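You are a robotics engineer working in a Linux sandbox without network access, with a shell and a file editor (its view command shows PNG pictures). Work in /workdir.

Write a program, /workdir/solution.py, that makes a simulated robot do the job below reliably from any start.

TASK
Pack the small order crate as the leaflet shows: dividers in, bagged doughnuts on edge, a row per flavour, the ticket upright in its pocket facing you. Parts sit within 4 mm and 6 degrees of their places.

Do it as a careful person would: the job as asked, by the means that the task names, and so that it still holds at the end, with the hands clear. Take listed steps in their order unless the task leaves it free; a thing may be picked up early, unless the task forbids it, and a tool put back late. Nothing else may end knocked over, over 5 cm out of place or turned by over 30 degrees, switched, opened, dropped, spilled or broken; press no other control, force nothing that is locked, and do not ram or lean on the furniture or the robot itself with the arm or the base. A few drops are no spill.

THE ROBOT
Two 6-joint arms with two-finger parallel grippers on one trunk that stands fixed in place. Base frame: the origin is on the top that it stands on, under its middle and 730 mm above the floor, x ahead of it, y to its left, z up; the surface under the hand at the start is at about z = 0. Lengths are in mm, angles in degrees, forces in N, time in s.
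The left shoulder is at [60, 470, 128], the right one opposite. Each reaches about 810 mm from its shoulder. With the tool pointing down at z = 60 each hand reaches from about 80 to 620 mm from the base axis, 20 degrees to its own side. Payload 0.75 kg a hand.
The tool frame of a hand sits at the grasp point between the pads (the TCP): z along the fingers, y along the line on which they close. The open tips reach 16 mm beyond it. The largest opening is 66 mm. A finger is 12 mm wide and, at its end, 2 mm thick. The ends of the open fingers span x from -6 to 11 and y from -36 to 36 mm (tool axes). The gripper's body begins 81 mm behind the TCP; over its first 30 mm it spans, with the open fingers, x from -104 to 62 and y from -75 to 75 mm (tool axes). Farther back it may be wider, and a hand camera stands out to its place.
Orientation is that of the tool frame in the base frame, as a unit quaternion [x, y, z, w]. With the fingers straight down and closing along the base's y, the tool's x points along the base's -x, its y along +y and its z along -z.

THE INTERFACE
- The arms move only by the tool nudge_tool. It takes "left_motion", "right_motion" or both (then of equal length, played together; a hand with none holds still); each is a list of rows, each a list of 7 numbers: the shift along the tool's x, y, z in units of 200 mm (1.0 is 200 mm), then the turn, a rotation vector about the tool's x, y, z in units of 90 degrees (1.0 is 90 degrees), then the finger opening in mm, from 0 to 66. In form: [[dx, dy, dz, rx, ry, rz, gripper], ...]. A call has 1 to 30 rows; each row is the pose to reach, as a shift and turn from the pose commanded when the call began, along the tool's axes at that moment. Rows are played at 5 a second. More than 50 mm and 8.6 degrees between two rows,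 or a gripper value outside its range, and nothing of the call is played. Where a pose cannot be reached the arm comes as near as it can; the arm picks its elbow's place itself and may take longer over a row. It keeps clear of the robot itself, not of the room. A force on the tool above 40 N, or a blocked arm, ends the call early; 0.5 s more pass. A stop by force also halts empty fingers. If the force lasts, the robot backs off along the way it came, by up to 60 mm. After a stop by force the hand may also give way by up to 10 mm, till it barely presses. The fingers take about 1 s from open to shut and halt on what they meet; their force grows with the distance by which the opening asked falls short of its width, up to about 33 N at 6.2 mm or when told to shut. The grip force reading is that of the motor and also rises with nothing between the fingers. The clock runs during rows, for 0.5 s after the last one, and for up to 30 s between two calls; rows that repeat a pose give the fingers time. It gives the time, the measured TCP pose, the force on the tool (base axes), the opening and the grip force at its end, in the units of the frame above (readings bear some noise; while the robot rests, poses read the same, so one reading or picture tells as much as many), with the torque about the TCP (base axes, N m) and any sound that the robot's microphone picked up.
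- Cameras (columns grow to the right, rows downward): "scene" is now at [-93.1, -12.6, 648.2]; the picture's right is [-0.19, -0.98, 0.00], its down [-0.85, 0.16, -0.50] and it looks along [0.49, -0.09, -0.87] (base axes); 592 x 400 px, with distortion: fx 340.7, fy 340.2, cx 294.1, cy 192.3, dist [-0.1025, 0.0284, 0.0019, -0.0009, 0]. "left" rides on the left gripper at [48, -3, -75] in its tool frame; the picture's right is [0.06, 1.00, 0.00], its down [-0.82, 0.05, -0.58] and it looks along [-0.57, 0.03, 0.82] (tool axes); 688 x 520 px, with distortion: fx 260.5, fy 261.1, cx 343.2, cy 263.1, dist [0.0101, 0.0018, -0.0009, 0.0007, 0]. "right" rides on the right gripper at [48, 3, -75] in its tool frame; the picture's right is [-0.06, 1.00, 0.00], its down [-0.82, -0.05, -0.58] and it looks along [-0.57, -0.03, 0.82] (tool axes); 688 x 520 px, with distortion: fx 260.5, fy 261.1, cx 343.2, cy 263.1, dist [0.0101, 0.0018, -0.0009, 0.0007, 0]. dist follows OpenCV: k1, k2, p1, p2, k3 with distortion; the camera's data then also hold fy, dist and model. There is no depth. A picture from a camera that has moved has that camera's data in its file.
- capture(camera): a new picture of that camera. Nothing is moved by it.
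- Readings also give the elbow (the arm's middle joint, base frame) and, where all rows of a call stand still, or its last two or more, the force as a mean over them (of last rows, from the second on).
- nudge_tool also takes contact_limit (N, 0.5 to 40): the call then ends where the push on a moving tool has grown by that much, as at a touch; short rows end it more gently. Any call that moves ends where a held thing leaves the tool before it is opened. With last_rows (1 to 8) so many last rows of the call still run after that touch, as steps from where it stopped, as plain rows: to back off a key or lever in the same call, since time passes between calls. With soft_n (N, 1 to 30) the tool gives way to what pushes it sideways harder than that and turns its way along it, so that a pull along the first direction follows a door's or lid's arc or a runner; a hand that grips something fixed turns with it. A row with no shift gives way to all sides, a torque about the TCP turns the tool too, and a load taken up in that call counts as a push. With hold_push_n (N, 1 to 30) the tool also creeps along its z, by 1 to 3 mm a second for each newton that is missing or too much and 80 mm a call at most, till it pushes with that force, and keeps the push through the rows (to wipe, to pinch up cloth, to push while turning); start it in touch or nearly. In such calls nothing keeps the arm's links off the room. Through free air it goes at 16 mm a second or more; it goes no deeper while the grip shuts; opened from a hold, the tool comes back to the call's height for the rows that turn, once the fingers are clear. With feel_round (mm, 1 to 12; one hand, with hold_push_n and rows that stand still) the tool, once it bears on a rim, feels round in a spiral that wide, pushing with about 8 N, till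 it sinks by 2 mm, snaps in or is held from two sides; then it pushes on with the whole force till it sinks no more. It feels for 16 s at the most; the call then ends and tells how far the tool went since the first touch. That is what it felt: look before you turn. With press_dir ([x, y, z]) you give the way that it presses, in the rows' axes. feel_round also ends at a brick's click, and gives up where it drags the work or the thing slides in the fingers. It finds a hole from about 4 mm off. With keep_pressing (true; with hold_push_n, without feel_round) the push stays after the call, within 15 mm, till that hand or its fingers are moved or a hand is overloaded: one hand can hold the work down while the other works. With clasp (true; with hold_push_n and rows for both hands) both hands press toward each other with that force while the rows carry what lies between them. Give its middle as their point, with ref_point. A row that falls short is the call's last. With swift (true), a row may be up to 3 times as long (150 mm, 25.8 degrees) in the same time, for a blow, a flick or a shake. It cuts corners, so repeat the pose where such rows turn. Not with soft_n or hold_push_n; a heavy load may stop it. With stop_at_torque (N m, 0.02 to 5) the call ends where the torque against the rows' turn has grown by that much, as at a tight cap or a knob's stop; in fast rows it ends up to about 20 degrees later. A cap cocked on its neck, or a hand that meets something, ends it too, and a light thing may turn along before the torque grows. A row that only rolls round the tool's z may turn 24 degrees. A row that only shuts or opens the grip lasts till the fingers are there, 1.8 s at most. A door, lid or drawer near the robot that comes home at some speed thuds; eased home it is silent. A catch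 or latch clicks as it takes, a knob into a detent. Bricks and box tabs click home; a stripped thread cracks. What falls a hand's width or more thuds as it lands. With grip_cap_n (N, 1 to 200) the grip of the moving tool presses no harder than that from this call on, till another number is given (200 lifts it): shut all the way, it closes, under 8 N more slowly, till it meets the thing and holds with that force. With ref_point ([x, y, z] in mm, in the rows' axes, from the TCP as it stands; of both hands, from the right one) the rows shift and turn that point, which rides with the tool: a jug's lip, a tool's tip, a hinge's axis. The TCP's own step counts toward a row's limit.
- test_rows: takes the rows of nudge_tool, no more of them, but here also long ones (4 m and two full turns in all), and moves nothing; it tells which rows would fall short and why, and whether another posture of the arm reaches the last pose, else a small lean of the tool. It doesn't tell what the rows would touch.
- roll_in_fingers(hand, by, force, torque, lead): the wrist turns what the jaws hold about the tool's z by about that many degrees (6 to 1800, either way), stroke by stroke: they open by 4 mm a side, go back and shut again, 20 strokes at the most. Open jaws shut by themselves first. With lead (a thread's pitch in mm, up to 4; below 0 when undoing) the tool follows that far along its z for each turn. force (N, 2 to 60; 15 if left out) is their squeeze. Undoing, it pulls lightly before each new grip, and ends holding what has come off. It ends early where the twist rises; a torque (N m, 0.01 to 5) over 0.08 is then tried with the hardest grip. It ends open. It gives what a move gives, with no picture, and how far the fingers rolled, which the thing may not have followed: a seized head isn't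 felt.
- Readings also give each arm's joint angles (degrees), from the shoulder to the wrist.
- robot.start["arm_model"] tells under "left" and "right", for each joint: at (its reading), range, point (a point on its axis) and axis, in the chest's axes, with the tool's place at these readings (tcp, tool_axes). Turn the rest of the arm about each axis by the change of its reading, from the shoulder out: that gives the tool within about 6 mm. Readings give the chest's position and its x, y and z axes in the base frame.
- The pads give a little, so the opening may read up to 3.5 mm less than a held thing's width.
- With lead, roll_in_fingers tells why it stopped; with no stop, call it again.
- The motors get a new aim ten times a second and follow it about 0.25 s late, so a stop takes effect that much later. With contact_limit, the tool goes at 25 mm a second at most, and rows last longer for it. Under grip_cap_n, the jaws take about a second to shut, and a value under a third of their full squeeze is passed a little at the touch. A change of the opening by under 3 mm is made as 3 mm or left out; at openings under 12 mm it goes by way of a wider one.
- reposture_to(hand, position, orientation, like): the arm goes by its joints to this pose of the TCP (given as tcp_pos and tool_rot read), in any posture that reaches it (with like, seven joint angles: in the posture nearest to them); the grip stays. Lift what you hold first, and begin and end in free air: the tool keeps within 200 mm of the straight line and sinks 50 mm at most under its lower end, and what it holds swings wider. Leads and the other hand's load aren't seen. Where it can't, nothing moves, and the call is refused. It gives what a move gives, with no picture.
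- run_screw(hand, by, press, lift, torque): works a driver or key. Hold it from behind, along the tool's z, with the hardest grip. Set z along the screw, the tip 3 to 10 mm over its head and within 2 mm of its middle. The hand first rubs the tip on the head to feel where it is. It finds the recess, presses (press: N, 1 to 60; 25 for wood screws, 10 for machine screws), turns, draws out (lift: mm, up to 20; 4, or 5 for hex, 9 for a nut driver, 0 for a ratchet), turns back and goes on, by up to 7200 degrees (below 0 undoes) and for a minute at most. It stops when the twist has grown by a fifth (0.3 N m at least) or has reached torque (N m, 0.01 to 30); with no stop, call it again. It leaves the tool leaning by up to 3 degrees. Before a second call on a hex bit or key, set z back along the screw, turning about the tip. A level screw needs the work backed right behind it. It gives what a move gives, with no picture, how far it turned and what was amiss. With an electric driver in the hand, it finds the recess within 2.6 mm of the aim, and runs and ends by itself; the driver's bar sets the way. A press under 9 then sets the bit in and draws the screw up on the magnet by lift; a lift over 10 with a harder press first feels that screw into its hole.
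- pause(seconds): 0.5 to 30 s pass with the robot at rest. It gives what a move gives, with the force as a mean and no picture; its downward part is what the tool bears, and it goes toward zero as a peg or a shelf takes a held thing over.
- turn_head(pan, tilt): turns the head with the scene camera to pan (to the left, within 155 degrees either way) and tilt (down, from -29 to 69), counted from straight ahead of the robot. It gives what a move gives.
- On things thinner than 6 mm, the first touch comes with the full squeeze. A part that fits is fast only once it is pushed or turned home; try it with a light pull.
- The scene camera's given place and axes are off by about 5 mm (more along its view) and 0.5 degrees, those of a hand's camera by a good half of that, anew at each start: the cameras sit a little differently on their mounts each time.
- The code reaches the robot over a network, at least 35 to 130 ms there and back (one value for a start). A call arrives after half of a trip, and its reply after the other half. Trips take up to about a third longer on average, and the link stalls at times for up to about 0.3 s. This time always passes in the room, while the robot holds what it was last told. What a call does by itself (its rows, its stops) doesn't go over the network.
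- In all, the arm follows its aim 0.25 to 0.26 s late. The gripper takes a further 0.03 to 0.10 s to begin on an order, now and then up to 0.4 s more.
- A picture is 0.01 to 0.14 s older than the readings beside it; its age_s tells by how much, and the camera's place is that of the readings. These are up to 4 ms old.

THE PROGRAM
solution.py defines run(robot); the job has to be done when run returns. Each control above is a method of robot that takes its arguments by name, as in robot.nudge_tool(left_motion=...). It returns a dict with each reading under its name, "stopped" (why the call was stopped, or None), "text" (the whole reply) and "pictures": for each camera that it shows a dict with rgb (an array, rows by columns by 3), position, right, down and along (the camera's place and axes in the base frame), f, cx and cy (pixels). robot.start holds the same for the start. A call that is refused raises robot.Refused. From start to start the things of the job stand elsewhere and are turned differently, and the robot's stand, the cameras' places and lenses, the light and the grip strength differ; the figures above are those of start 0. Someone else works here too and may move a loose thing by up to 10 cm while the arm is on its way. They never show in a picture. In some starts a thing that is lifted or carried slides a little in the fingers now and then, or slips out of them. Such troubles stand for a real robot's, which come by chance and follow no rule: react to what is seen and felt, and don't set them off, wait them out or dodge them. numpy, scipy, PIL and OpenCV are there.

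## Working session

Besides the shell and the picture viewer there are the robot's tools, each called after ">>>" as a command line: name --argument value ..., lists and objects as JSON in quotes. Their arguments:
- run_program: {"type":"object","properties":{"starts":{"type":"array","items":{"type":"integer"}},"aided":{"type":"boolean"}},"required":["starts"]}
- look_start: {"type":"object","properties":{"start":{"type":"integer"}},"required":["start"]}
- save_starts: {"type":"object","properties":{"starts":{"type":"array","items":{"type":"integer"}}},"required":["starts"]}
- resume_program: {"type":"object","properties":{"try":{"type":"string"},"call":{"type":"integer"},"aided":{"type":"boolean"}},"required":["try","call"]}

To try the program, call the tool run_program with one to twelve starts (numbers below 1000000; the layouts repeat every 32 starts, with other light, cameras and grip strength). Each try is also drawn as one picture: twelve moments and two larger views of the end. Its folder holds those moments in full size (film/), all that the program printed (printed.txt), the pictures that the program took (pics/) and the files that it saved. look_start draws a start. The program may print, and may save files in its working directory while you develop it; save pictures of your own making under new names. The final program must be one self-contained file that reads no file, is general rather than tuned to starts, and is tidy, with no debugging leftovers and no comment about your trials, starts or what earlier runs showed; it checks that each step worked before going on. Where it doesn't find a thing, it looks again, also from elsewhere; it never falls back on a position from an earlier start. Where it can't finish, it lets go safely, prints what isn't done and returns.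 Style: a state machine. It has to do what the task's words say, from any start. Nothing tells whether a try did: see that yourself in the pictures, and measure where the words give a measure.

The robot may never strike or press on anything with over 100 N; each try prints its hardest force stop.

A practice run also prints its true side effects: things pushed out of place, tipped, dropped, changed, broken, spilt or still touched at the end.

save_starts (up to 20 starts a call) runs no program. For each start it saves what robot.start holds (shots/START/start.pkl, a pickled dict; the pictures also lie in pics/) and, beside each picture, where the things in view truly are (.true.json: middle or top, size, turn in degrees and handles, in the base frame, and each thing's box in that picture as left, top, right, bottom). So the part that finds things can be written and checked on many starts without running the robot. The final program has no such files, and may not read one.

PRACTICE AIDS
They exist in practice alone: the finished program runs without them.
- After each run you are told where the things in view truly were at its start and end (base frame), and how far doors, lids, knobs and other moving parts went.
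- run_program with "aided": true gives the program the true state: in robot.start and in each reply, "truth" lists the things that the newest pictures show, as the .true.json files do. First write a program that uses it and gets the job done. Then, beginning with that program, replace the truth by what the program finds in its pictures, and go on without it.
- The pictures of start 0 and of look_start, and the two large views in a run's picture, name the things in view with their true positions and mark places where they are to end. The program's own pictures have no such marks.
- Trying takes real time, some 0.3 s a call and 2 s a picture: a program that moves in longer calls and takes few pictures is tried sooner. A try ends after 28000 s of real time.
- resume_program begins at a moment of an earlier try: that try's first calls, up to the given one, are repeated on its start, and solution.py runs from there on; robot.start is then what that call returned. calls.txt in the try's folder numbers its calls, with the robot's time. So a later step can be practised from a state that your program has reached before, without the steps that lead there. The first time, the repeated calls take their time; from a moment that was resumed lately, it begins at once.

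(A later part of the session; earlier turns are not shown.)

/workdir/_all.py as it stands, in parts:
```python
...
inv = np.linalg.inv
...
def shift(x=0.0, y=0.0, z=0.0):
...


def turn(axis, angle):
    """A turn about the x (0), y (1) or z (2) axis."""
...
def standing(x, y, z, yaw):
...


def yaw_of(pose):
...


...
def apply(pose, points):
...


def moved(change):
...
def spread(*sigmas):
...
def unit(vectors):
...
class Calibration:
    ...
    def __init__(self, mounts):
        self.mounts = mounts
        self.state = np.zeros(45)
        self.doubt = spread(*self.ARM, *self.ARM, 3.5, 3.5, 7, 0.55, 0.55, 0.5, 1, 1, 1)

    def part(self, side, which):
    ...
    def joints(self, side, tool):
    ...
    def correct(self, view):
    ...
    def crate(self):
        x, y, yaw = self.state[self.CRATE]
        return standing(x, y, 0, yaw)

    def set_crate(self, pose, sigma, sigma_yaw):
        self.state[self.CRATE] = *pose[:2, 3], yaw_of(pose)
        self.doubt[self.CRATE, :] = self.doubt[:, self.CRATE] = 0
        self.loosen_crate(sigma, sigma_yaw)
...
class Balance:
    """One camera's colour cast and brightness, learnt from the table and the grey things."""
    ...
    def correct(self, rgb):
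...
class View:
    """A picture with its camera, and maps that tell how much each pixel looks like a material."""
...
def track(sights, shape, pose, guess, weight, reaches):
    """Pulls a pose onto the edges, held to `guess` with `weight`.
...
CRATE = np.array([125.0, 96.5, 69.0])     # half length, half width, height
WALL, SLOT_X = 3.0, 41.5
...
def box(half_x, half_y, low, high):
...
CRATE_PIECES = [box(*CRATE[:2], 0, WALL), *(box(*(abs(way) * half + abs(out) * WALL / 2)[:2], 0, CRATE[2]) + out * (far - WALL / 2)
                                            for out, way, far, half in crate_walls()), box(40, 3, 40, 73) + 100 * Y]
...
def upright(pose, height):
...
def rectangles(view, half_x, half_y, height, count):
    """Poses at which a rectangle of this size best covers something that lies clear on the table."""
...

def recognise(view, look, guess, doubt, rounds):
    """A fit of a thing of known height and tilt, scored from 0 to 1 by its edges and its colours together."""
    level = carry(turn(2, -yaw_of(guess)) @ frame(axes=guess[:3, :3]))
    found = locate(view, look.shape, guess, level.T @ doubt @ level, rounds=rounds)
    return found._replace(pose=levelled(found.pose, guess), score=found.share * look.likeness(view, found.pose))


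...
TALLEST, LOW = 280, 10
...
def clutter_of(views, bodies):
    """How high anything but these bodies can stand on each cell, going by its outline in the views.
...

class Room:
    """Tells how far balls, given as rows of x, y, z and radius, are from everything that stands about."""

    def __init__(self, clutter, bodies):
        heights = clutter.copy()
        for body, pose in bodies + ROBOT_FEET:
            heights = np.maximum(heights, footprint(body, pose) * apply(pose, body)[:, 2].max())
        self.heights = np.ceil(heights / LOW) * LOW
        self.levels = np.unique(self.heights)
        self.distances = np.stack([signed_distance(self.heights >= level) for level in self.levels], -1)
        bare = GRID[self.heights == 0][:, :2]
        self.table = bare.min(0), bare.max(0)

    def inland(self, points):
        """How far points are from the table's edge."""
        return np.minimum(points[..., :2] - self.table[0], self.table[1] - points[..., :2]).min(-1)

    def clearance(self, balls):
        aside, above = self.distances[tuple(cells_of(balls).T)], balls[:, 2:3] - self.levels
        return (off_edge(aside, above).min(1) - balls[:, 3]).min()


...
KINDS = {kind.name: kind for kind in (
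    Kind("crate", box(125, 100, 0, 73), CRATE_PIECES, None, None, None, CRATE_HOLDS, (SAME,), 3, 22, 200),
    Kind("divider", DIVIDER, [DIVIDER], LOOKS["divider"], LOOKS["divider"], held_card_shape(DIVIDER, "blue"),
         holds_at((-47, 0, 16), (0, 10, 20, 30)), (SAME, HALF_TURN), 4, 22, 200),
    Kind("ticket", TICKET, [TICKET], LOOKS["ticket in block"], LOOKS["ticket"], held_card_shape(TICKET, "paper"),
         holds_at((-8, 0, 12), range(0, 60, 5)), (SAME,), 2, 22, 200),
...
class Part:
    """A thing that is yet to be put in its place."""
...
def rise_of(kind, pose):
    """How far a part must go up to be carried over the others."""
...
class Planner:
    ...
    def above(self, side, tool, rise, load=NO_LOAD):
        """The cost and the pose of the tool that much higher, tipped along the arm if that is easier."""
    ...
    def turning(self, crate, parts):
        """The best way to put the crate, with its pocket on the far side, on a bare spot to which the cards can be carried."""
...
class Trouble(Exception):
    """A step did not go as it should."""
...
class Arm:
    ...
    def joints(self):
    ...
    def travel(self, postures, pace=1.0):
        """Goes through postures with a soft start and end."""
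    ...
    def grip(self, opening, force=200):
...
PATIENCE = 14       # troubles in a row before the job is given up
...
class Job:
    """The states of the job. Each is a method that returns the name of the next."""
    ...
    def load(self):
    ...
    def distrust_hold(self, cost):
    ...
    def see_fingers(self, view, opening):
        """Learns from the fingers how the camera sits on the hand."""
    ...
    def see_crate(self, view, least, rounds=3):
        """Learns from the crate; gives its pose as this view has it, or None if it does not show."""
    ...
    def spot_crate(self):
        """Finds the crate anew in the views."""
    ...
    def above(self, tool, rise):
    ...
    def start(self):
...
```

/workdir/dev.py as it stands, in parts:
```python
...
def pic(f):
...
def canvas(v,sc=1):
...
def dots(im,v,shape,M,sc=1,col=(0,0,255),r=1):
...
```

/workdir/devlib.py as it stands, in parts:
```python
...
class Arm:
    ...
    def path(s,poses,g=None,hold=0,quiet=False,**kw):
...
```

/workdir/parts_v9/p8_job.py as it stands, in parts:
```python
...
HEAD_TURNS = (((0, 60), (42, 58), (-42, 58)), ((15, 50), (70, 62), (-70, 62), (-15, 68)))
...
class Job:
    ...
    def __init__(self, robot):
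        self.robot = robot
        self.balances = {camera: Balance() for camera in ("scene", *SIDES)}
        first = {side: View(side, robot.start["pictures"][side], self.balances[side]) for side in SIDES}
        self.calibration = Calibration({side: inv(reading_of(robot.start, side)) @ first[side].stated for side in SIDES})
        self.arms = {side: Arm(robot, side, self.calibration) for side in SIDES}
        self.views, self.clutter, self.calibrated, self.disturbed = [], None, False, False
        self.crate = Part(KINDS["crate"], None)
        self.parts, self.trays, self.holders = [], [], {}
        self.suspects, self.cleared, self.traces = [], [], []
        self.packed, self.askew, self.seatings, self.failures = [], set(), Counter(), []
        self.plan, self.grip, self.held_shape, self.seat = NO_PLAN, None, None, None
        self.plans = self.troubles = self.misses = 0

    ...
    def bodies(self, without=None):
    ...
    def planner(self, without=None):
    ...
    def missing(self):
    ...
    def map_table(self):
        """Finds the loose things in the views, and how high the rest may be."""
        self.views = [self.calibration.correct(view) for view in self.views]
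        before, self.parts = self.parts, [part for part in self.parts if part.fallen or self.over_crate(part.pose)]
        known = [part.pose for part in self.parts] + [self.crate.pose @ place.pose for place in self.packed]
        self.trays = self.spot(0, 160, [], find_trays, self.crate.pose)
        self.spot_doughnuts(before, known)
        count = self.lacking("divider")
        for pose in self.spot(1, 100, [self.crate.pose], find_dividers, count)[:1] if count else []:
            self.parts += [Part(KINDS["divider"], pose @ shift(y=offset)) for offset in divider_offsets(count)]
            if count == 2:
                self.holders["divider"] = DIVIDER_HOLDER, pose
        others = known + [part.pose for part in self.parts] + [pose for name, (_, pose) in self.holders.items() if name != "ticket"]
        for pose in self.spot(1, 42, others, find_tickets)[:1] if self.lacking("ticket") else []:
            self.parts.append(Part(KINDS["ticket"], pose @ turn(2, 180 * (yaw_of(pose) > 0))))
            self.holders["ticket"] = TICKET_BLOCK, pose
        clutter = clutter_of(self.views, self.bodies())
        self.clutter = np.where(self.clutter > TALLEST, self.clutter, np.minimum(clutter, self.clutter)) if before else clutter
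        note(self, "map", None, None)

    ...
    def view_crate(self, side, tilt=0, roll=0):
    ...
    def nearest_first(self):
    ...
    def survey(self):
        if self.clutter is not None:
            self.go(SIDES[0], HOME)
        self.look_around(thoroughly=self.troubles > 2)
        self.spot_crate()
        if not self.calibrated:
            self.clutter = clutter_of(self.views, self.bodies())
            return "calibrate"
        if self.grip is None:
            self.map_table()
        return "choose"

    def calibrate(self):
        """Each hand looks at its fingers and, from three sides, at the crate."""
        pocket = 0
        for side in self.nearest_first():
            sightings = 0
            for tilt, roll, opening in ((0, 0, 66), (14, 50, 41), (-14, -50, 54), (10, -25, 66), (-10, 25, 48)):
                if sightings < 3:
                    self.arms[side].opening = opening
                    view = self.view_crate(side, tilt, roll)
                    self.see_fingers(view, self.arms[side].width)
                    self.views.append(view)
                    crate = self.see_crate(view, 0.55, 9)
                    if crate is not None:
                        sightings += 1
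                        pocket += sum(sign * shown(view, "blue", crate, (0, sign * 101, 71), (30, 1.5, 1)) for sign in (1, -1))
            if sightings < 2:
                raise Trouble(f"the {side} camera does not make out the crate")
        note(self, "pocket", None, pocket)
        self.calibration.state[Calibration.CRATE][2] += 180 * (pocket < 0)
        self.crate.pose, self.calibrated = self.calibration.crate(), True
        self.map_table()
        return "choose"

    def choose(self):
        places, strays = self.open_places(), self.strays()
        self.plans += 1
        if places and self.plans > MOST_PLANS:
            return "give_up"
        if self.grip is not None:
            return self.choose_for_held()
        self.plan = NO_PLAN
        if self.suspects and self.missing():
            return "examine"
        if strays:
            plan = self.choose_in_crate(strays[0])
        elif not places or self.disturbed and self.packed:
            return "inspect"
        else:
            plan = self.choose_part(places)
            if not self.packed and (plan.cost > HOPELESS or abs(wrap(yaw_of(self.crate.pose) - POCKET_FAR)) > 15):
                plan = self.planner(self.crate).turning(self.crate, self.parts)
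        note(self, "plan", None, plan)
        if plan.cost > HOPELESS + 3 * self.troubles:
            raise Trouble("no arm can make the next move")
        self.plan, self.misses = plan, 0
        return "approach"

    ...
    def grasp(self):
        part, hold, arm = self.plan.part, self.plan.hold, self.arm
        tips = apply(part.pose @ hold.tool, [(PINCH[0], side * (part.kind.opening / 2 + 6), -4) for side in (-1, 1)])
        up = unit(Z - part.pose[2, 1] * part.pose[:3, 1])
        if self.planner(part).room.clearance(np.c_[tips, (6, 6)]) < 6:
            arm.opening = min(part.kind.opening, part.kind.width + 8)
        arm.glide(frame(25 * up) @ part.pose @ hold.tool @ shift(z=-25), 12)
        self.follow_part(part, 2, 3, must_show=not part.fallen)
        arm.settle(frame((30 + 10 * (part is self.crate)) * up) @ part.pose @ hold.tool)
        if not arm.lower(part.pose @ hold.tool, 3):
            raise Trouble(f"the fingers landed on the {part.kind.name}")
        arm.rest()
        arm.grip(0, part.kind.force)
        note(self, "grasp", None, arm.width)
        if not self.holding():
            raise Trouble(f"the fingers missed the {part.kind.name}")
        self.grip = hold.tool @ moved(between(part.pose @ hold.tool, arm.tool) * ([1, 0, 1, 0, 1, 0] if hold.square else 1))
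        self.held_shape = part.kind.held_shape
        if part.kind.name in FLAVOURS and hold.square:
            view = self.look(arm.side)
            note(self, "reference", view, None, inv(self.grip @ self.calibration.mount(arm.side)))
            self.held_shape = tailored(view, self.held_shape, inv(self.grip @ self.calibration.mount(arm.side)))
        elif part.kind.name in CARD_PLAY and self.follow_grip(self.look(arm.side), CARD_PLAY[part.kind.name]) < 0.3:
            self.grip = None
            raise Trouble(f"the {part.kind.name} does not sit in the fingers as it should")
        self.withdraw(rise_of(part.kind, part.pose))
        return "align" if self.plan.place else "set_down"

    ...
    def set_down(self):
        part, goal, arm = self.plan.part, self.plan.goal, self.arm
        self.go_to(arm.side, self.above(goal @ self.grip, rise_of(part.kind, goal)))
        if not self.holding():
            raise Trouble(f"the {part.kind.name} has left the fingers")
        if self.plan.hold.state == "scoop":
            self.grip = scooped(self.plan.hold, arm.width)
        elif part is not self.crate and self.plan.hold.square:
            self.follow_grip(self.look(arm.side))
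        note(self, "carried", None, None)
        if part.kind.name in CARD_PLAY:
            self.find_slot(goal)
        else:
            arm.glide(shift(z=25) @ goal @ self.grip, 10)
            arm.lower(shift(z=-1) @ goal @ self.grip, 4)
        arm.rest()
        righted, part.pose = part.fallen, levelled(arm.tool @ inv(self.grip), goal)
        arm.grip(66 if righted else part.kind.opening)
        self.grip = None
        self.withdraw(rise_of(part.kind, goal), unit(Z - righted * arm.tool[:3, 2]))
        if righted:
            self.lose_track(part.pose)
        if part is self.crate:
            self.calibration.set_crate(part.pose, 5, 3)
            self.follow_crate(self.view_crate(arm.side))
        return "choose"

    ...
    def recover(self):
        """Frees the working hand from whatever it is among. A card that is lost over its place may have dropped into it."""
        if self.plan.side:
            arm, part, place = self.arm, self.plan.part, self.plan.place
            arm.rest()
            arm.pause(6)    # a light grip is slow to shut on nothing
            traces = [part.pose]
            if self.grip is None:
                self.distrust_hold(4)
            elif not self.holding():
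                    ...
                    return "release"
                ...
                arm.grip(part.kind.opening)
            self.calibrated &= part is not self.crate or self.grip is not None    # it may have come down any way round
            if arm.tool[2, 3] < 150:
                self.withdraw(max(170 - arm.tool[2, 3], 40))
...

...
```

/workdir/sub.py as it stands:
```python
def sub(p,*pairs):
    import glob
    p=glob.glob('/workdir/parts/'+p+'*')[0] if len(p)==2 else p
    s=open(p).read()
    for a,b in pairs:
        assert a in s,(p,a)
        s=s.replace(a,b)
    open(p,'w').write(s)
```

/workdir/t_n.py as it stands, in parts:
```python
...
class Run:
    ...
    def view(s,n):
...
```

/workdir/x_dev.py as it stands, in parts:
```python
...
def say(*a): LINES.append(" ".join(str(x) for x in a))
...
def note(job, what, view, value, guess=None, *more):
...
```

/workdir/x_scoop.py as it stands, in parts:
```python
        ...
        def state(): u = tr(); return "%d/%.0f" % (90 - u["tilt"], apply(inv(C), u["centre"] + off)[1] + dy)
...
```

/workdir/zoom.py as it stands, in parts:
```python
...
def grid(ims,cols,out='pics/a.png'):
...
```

```bash
cd /workdir && export OMP_NUM_THREADS=1 OPENBLAS_NUM_THREADS=1 && cat > t_tip.py <<'E'
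from t_n import *
import _all
_all.note=lambda *a:None
class Fake:
    def __init__(s,d):
        s.d=d;s.start=dict(pickle.load(open('shots/0/start.pkl','rb')))
def num(f): return int(os.path.basename(f).split('_')[0])
def case(run,first,after):
    d=glob.glob('runs/'+run+'*')[0];F=[f for f in sorted(glob.glob(d+'/pics/*.png'),key=num) if num(f)]
    job=Job(Fake(d));job.balances={c:Balance() for c in job.balances}
    def look(f):
        c=f.split('_')[-1][:-4];return job.calibration.correct(View(c,pic(f),job.balances[c]))
    job.views=[look(f) for f in F[:3]];job.spot_crate()
    for f,w in zip(F[3:9],[66,41,54]*2):
        v=look(f);job.see_fingers(v,w);assert job.see_crate(v,.55,9) is not None
    G=[f for f in F if num(f) in after]
    job.views=[look(f) for f in G[:3]];job.spot_crate()
    return job.views,[look(f) for f in G[3:]],job.crate.pose
if __name__=='__main__':
    C=[case('061_start353',0,(60,62,64,67,69,72)),case('062_start375',0,(144,146,148,193,195,197)),case('062_start375',0,(97,99,101,103,105,108))]
    pickle.dump(C,open('/tmp/tip.pkl','wb'))
    grid([dots(canvas(v,.75),v,crate_outline,inv(v.pose)@P,.75) for S,V,P in C[:2] for v in V],3)
E
python t_tip.py
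```

```text
Traceback (most recent call last):
  File "/workdir/t_tip.py", line 20, in <module>
    C=[case('061_start353',0,(60,62,64,67,69,72)),case('062_start375',0,(144,146,148,193,195,197)),case('062_start375',0,(97,99,101,103,105,108))]
                                                  ~~~~^^^^^^^^^^^^^^^^^^^^^^^^^^^^^^^^^^^^^^^^^^^^
  File "/workdir/t_tip.py", line 17, in case
    job.views=[look(f) for f in G[:3]];job.spot_crate()
                                       ~~~~~~~~~~~~~~^^
  File "/workdir/_all.py", line 1835, in spot_crate
    raise Trouble("the crate is not in sight")
_all.Trouble: the crate is not in sight
```

View /workdir/pics/a.png

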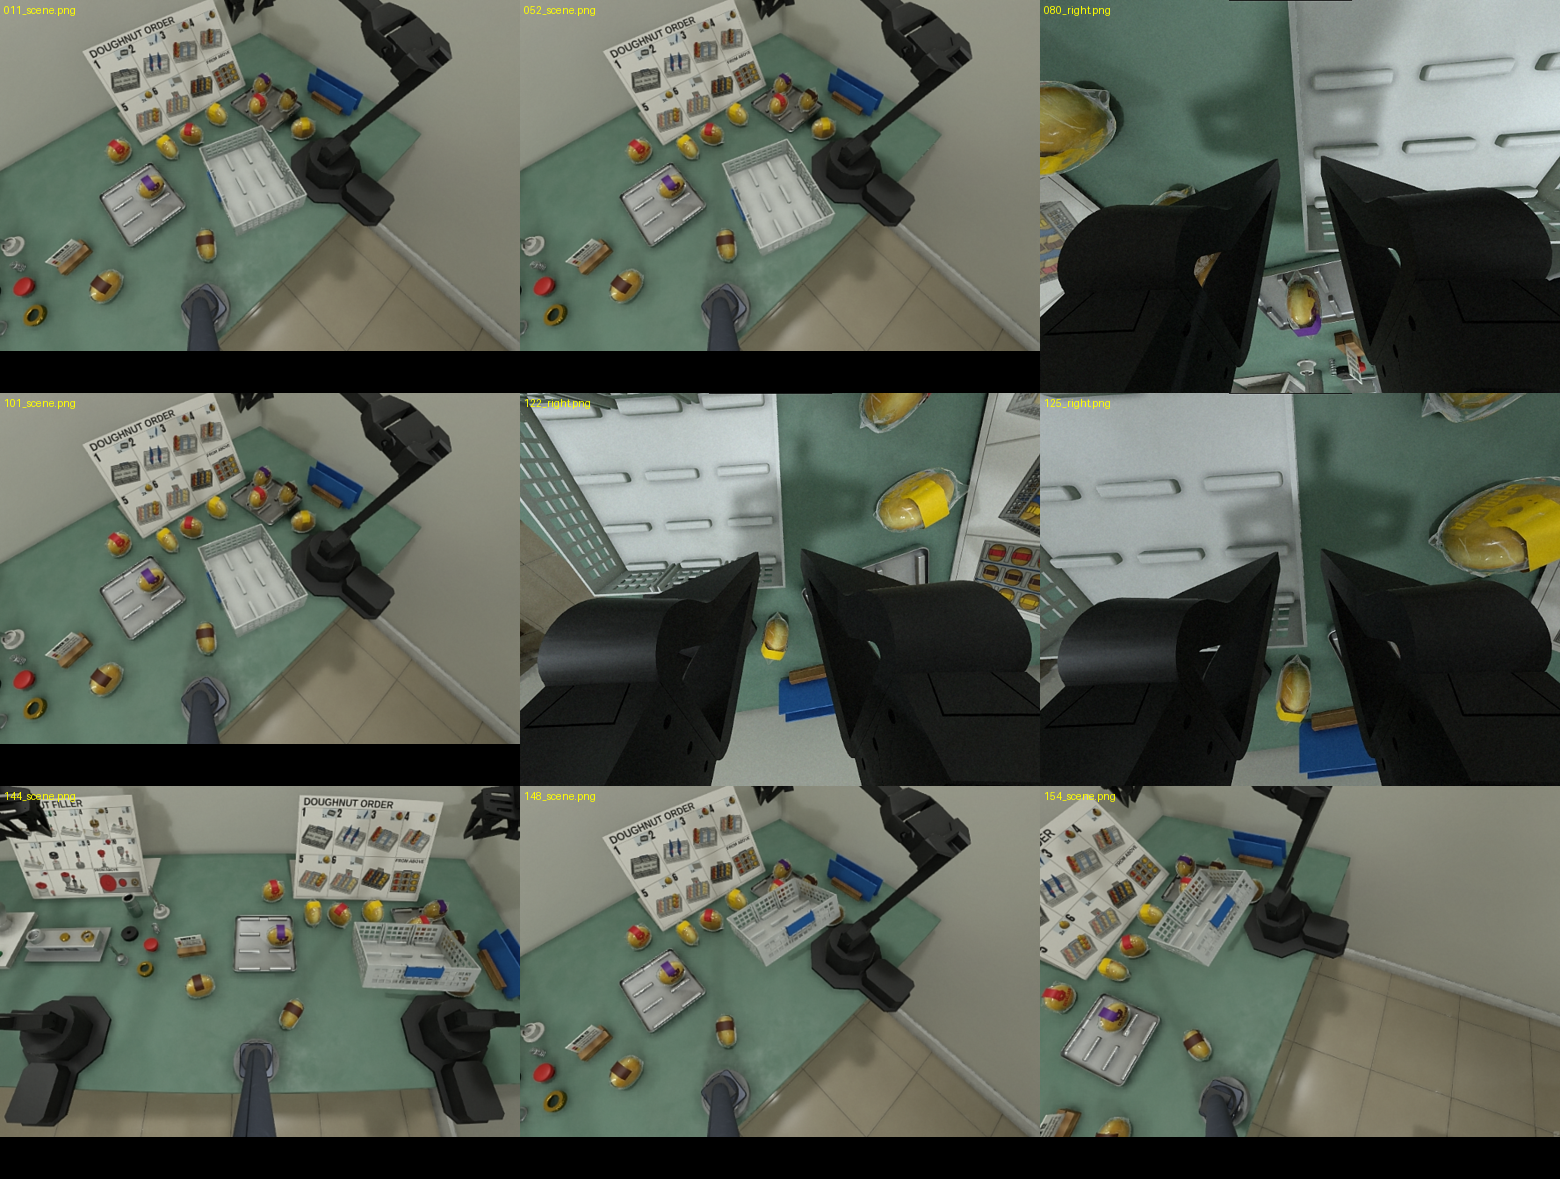

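```bash
cd /workdir && export OMP_NUM_THREADS=1 OPENBLAS_NUM_THREADS=1 && sed -i 's/job.views=\[look(f) for f in G\[:3\]\];job.spot_crate()/job.views=[look(f) for f in G[:3]]/' t_tip.py && python t_tip.py && cat > t_tip2.py <<'E'
from t_n import *
FLOOR=box(*CRATE[:2],0,0)
def propped(pose):
    return shift(z=-apply(pose,FLOOR)[:,2].min())@pose
def rough(views):
    sights=[(v,inv(v.pose)) for v in views];W=inv(spread(30,30,15,8,8,10));fits=[]
    for v in views:
        for level in rectangles(v,130,102,70,3):
            for a,b in product((-20,0,20),(-15,0,15)):
                seed=propped(level@turn(0,a)@turn(1,b))
                f=track([(v,inv(v.pose))],crate_outline,seed,seed,W,(14,14,8,8,5,3))
                fits.append(f)
    fits=sorted(fits,key=lambda f:-f.score)[:12]
    fits=[track(sights,crate_shape,f.pose,f.pose,W,(5,3,2,2)) for f in fits]
    return sorted(fits,key=lambda f:-f.score)
if __name__=='__main__':
  ims=[]
  for S,V,P in pickle.load(open('/tmp/tip.pkl','rb')):
    t=time.time();F=rough(S);print(time.time()-t)
    for f in F[:6]: print('  %.0f %.2f'%(f.score,f.share),f.pose[:3,3],f.pose[2,:2]*57,round(yaw_of(f.pose)),apply(f.pose,FLOOR)[:,2].min())
    ims+=[dots(canvas(v,.75),v,crate_outline,inv(v.pose)@F[0].pose,.75) for v in (S[0],S[2],V[0])]
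  grid(ims,3)
E
python t_tip2.py
```

```text
0.8464725017547607
  387 0.44 [219.3   63.28  31.59] [-0.14 21.73] -1 -5.49821686708351
  384 0.44 [219.2   63.26  31.75] [-0.2  21.68] -1 -5.385711771417938
  381 0.44 [219.27  63.24  31.66] [-0.2  21.68] -1 -5.474803097858221
  163 0.34 [216.72  59.66  26.2 ] [-1.8  13.04] -2 0.1732208261882704
  142 0.35 [230.86  59.27  11.74] [15.06  7.36] -6 -33.74714994874829
  86 0.31 [228.29  53.04  -6.96] [8.38 6.81] -2 -36.86646305464047
0.7842445373535156
  10 0.26 [ 241.22 -430.27   35.12] [ 3.16 26.17] 90 -16.108980290562343
  5 0.25 [ 267.44 -413.34   56.2 ] [19.32 15.51] 85 -12.418183881033656
  4 0.25 [ 257.78 -435.28   32.47] [18.73 -7.09] 96 -20.62741732226924
  -3 0.25 [ 249.37 -407.09   32.4 ] [-9.94 -0.65] 93 9.494194025028591
  -10 0.23 [-197.79 -250.45   83.75] [  9.92 -17.96] 2 31.598603256793197
  -12 0.23 [-191.36  153.5   -15.31] [ 0.79 -9.44] 0 -33.020152293828545
0.7988893985748291
  274 0.42 [ 155.98 -264.29    3.  ] [0.5  1.96] 163 -1.4118140668584056
  257 0.41 [ 157.87 -261.22    1.59] [0.23 0.32] 164 0.5373111534700286
  254 0.41 [ 155.65 -260.37    5.33] [0.95 0.88] 164 1.7718507098620444
  251 0.41 [ 156.03 -266.46    1.83] [ 0.27 -0.21] 164 0.8912585700537209
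  248 0.40 [ 156.75 -266.9     0.48] [-0.04  0.08] 164 0.2573777257313047
  247 0.40 [ 157.02 -267.13   -0.07] [-0.16  0.16] 164 -0.690486035423488
```

View /workdir/pics/a.png

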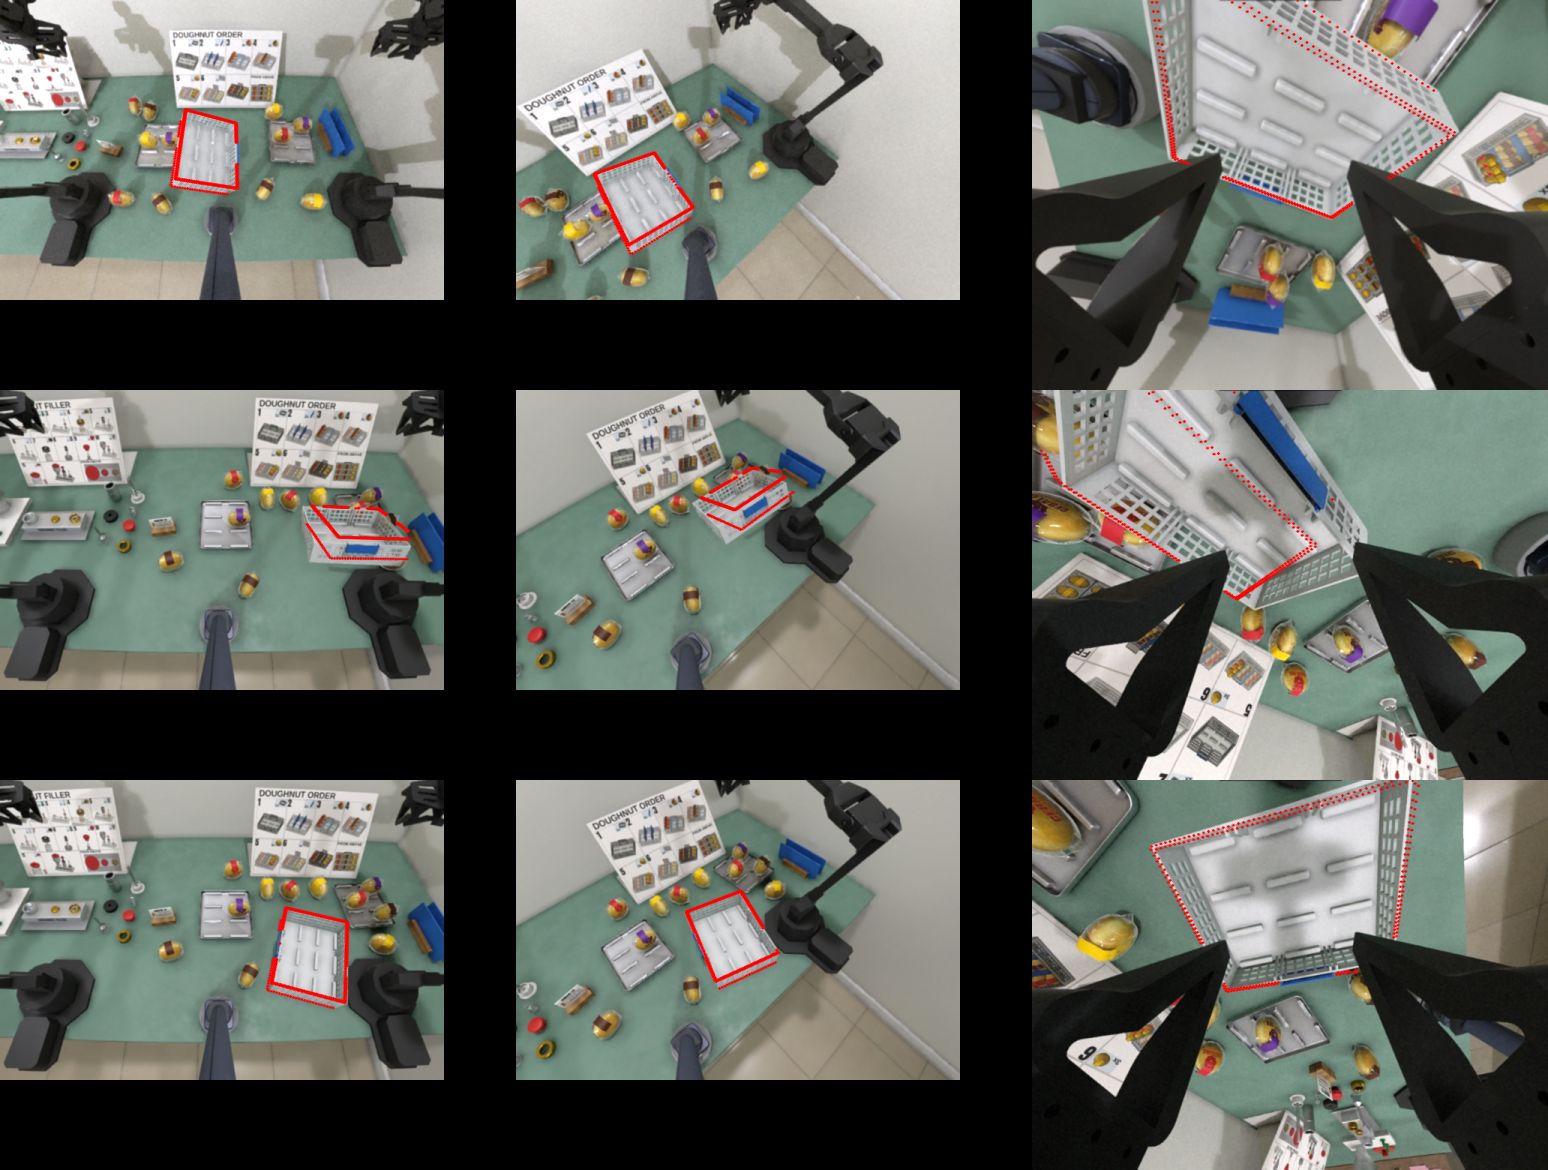

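```bash
cd /workdir && export OMP_NUM_THREADS=1 OPENBLAS_NUM_THREADS=1 && python - <<'E'
from sub import sub
sub('p5',
('''def shown(view, name, pose, centre, half):''','''def find_dropped_crate(views, seeds):
    """The best fit of a crate that may rest on something, sought ever more closely about the best poses so far."""
    def fits_from(poses, shape, reaches):
        return [track([(view, inv(view.pose)) for view in views], shape, pose, pose, inv(doubt), reaches) for pose in poses]

    def best_of(candidates, count):
        return sorted(candidates, key=lambda f: -f.score)[:count]

    doubt, random, fits = spread(25, 25, 15, 14, 12, 10), np.random.default_rng(0), []
    for scale, count in ((1, 400), (1, 150), (0.3, 100), (0.05, 50)):
        changes = random.multivariate_normal(np.zeros(6), doubt * scale, count)
        tipped = [seeds[k % len(seeds)] @ moved(change) for k, change in enumerate(changes)]
        resting = [shift(z=-apply(pose, CRATE_PIECES[0])[:, 2].min()) @ pose for pose in tipped]
        rough = best_of(fits_from(resting, crate_outline, (14, 14, 8, 5, 3)), 15)
        fits = best_of(fits + fits_from([found.pose for found in rough], crate_shape, (5, 3, 2, 2)), 4)
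        seeds = [found.pose for found in fits]
    return fits[0]


def shown(view, name, pose, centre, half):'''))
E
cat > t_tip2.py <<'E'
from t_n import *
ims=[]
for S,V,P in pickle.load(open('/tmp/tip.pkl','rb')):
    t=time.time();f=find_dropped_crate(S,[p for v in S for p in rectangles(v,130,102,70,3)]);g=find_dropped_crate(V,[f.pose]);print(time.time()-t)
    for h in (f,g): print('  %.0f %.2f'%(h.score,h.share),apply(h.pose,37*Z),h.pose[2,:2]*57,round(yaw_of(h.pose)),apply(h.pose,CRATE_PIECES[0])[:,2].min())
    ims+=[dots(canvas(v,.6),v,crate_outline,inv(v.pose)@h.pose,.6) for v,h in ((S[2],f),(V[0],g),(V[1],g))]
grid(ims[:6],3)
E
python t_tip2.py
```

```text
19.90160059928894
  388 0.44 [219.11  49.18  65.76] [-0.14 21.72] -1 -5.528751263554813
  382 0.51 [216.01  50.09  71.51] [-0.21 21.64] -1 0.18079993745902811
18.489737510681152
  179 0.36 [ 242.47 -383.95   81.03] [-4.85 21.91] 84 -0.7074902965382961
  466 0.60 [ 240.24 -384.65   82.75] [-5.95 21.13] 84 -0.21254283280558894
19.126216888427734
  288 0.43 [ 155.93 -261.87   41.72] [0.74 1.44] 163 0.6565117020506239
  738 0.77 [ 155.72 -266.24   36.58] [-0.08 -0.2 ] 164 -0.9229999893384089
```

View /workdir/pics/a.png

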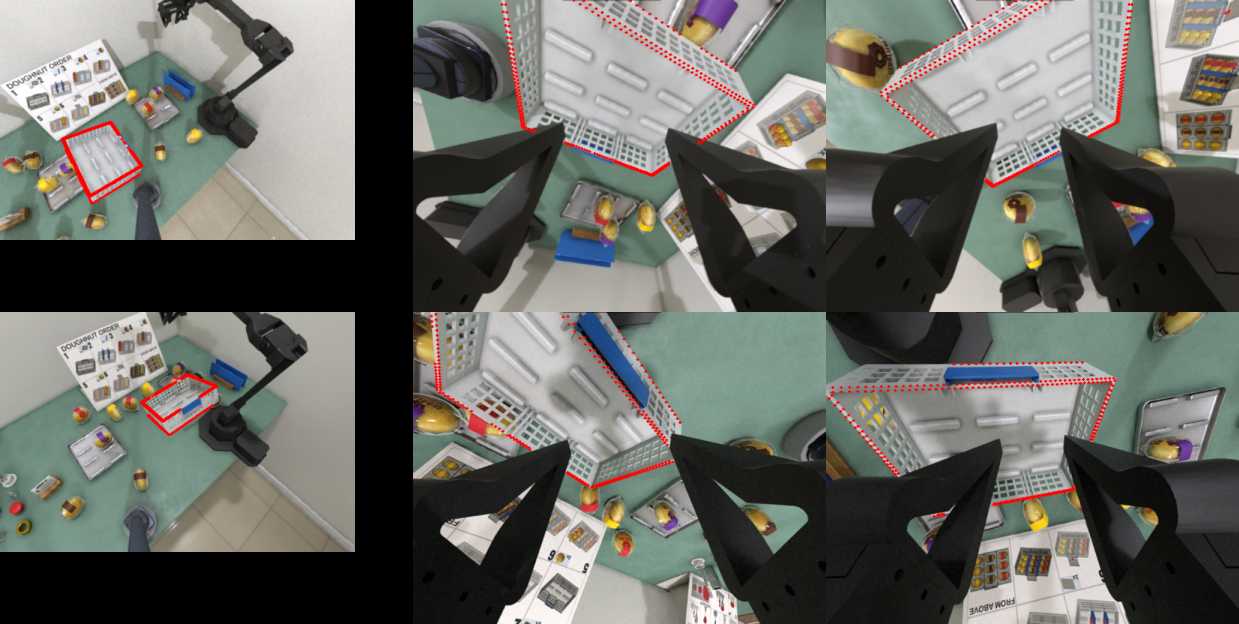

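```bash
cd /workdir && export OMP_NUM_THREADS=1 OPENBLAS_NUM_THREADS=1 && python - <<'E'
from sub import sub
sub('p2',
('''        self.mounts = mounts
''','''        self.mounts, self.crate_lean = mounts, np.eye(4)
'''),
('''        return standing(x, y, 0, yaw)

    def set_crate(self, pose, sigma, sigma_yaw):
        self.state[self.CRATE] = *pose[:2, 3], yaw_of(pose)
''','''        return standing(x, y, 0, yaw) @ self.crate_lean

    def set_crate(self, pose, sigma, sigma_yaw):
        self.state[self.CRATE] = *pose[:2, 3], yaw_of(pose)
        self.crate_lean = inv(standing(*pose[:2, 3], 0, yaw_of(pose))) @ pose
'''))
sub('p5',
('shift(z=-apply(pose, CRATE_PIECES[0])[:, 2].min()) @ pose','shift(z=-apply(pose, CRATE_PIECES[0])[:, 2].min(initial=0)) @ pose'),
('''def recognise(view, look, guess, doubt, rounds):''','''def pocket_side(view, crate):
    """Above 0 if the pocket shows where this pose of the crate has it, below 0 if it shows opposite."""
    return sum(sign * shown(view, "blue", crate, (0, sign * 101, 71), (30, 1.5, 1)) for sign in (1, -1))


def recognise(view, look, guess, doubt, rounds):'''))
sub('p6',
('''class Room:''','''def thinned(clutter, views, bodies):
    """The clutter without what these views rule out; the walls stay."""
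    return np.where(clutter > TALLEST, clutter, np.minimum(clutter, clutter_of(views, bodies)))


class Room:'''))
sub('p8',
('''        self.crate = Part(KINDS["crate"], None)
''','''        self.crate, self.crate_astray = Part(KINDS["crate"], None), False
'''),
('''        clutter = clutter_of(self.views, self.bodies())
        self.clutter = np.where(self.clutter > TALLEST, self.clutter, np.minimum(clutter, self.clutter)) if before else clutter
''','''        self.clutter = thinned(self.clutter, self.views, self.bodies()) if before else clutter_of(self.views, self.bodies())
'''),
('''        self.spot_crate()
        if not self.calibrated:''','''        if self.crate_astray:
            return "seek_crate"
        self.spot_crate()
        if not self.calibrated:'''),
('''pocket += sum(sign * shown(view, "blue", crate, (0, sign * 101, 71), (30, 1.5, 1)) for sign in (1, -1))''','pocket += pocket_side(view, crate)'),
('''    def choose(self):
''','''    def seek_crate(self):
        """Sees how a crate lies that has got away from the fingers: it may have come down any way round, or on something."""
        head_views = self.views[:len(HEAD_TURNS[0])]
        self.crate.pose = find_dropped_crate(head_views, [seed for view in head_views for seed in rectangles(view, 130, 102, 70, 3)]).pose
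        side = self.nearest_first()[0]
        self.arms[side].opening = 66
        views = [self.view_crate(side, tilt, roll) for tilt, roll in ((0, 0), (14, 50), (-14, -50))]
        found = find_dropped_crate(views, [self.crate.pose])
        note(self, "dropped", None, (found.share, found.pose[:3, 3], found.pose[2, :2] * 57, yaw_of(found.pose), [pocket_side(view, found.pose) for view in views]))
        if found.share < 0.4:
            raise Trouble("the crate is not in sight")
        pose = found.pose @ turn(2, 180 * (sum(pocket_side(view, found.pose) for view in views) < 0))
        self.crate_astray = apply(pose, CRATE_PIECES[0])[:, 2].max() > WALL + 6
        self.calibration.set_crate(pose if self.crate_astray else upright(pose, 0), 2, 1)
        self.crate.pose, self.views = self.calibration.crate(), self.views + views
        if self.crate_astray:    # what it hides is taken to be where it was
            self.clutter = thinned(self.clutter, self.views, self.bodies(self.crate))
        else:
            self.map_table()
        return "choose"

    def choose(self):
'''),
('''        if self.suspects and self.missing():
            return "examine"
        if strays:
''','''        if self.crate_astray:
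            plan = self.planner(self.crate).turning(self.crate, self.parts)
        elif self.suspects and self.missing():
            return "examine"
        elif strays:
'''),
('''        up = unit(Z - part.pose[2, 1] * part.pose[:3, 1])
''','''        up = part.pose[:3, 2] if part is self.crate else unit(Z - part.pose[2, 1] * part.pose[:3, 1])
'''),
('''            self.calibration.set_crate(part.pose, 5, 3)
''','''            self.crate_astray = False
            self.calibration.set_crate(part.pose, 5, 3)
'''),
('''            self.calibrated &= part is not self.crate or self.grip is not None    # it may have come down any way round
''','''            self.crate_astray = part is self.crate and self.grip is None
'''))
E
python t_tip2.py; grep -n "def survey" -A18 parts/p8_job.py
```

```text
20.416040420532227
  388 0.44 [219.11  49.18  65.76] [-0.14 21.72] -1 -5.528751263554813
  383 0.51 [216.01  50.09  71.51] [-0.21 21.64] -1 0.18368031533597673
17.48591113090515
  174 0.38 [ 207.84 -362.14  141.39] [-9.27 27.41] 82 42.78305037248268
  163 0.39 [ 231.39 -379.37   86.94] [-10.49  16.29] 80 1.5690299129100467
18.987764358520508
  288 0.43 [ 155.93 -261.87   41.72] [0.74 1.44] 163 0.6565117020506239
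  738 0.77 [ 155.72 -266.24   36.58] [-0.08 -0.2 ] 164 -0.9229999893384089
395:    def survey(self):
396-        if self.clutter is not None:
397-            self.go(SIDES[0], HOME)
398-        self.look_around(thoroughly=self.troubles > 2)
399-        if self.crate_astray:
400-            return "seek_crate"
401-        self.spot_crate()
402-        if not self.calibrated:
403-            self.clutter = clutter_of(self.views, self.bodies())
404-            return "calibrate"
405-        if self.grip is None:
406-            self.map_table()
407-        return "choose"
408-
409-    def calibrate(self):
410-        """Each hand looks at its fingers and, from three sides, at the crate."""
411-        pocket = 0
412-        for side in self.nearest_first():
413-            sightings = 0
```

```bash
cd /workdir && export OMP_NUM_THREADS=1 OPENBLAS_NUM_THREADS=1 && python - <<'E'
from sub import sub
sub('p5',('.min(initial=0)) @ pose','.min()) @ pose'),
('np.random.default_rng(0), []\n    for scale','np.random.default_rng(), []\n    for scale'),
('a crate that may rest on something,','a crate that may lean on something,'))
sub('p8',
('''            self.crate_astray = False
''','''            self.crate_astray = goal[2, 3] > 0
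'''),
('''else a doughnut goes to a stop, and a card back to where it stood."""''','''else a doughnut goes to a stop, and anything else back to where it stood."""'''),
('''        if self.plan.place:
            self.distrust_hold(4)
''','''        if self.plan.place or held.part is self.crate:
            self.distrust_hold(4)
'''),
('''        return "survey" if self.troubles <= PATIENCE else "give_up"
''','''        if self.troubles > PATIENCE:
            return "give_up"
        return "choose" if self.plan.part is self.crate else "survey"
'''))
E
cat > x_fall.py <<'E'
# ---- fault injection: the crate is let go on its way; the run ends after the first divider
RND = np.random.default_rng()
_set_down, _check = Job.set_down, Job.check
def crate_truth(job): return [(t["centre"], t["tilt"], t["yaw"]) for t in job.robot.truth if "order crate" in t["name"]]
def set_down(job):
    if job.plan.part is job.crate and not getattr(job, "done_once", False):
        job.done_once = True
        arm = job.arm
        end = job.calibration.joints(arm.side, job.above(job.plan.goal @ job.grip, rise_of(job.crate.kind, job.plan.goal)))
        share = RND.uniform(0.05, 0.95); say("INJECT fall", share)
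        arm.travel([arm.posture + (end - arm.posture) * share])
        with suppress(Stopped): arm.grip(20)
        with suppress(Stopped): arm.grip(0)
        raise Trouble("injected")
    return _set_down(job)
_seek = Job.seek_crate
def seek(job):
    say("true crate", crate_truth(job)); print("true crate", crate_truth(job))
    return _seek(job)
def check(job):
    _check(job)
    return "finish"
Job.set_down, Job.check, Job.seek_crate = set_down, check, seek
Job.report = lambda job: print("packed", len(job.packed))
verdict = lambda truth: ""
E
python t_tip2.py | grep -v "^[0-9]"; python build.py x_dev.py x_fall.py
```

```text
  389 0.44 [219.13  49.17  65.75] [-0.15 21.73] -1 -5.571771250559085
  382 0.51 [216.01  50.09  71.5 ] [-0.21 21.64] -1 0.1786082996284435
  168 0.36 [ 237.87 -381.92   87.73] [-5.67 22.44] 83 3.4826261662292595
  466 0.60 [ 240.24 -384.65   82.75] [-5.95 21.13] 84 -0.21383499040711484
  287 0.43 [ 156.41 -262.55   40.72] [0.62 1.76] 163 -0.60267876059629
  737 0.77 [ 155.72 -266.24   36.58] [-0.08 -0.2 ] 164 -0.9178929808230971
```

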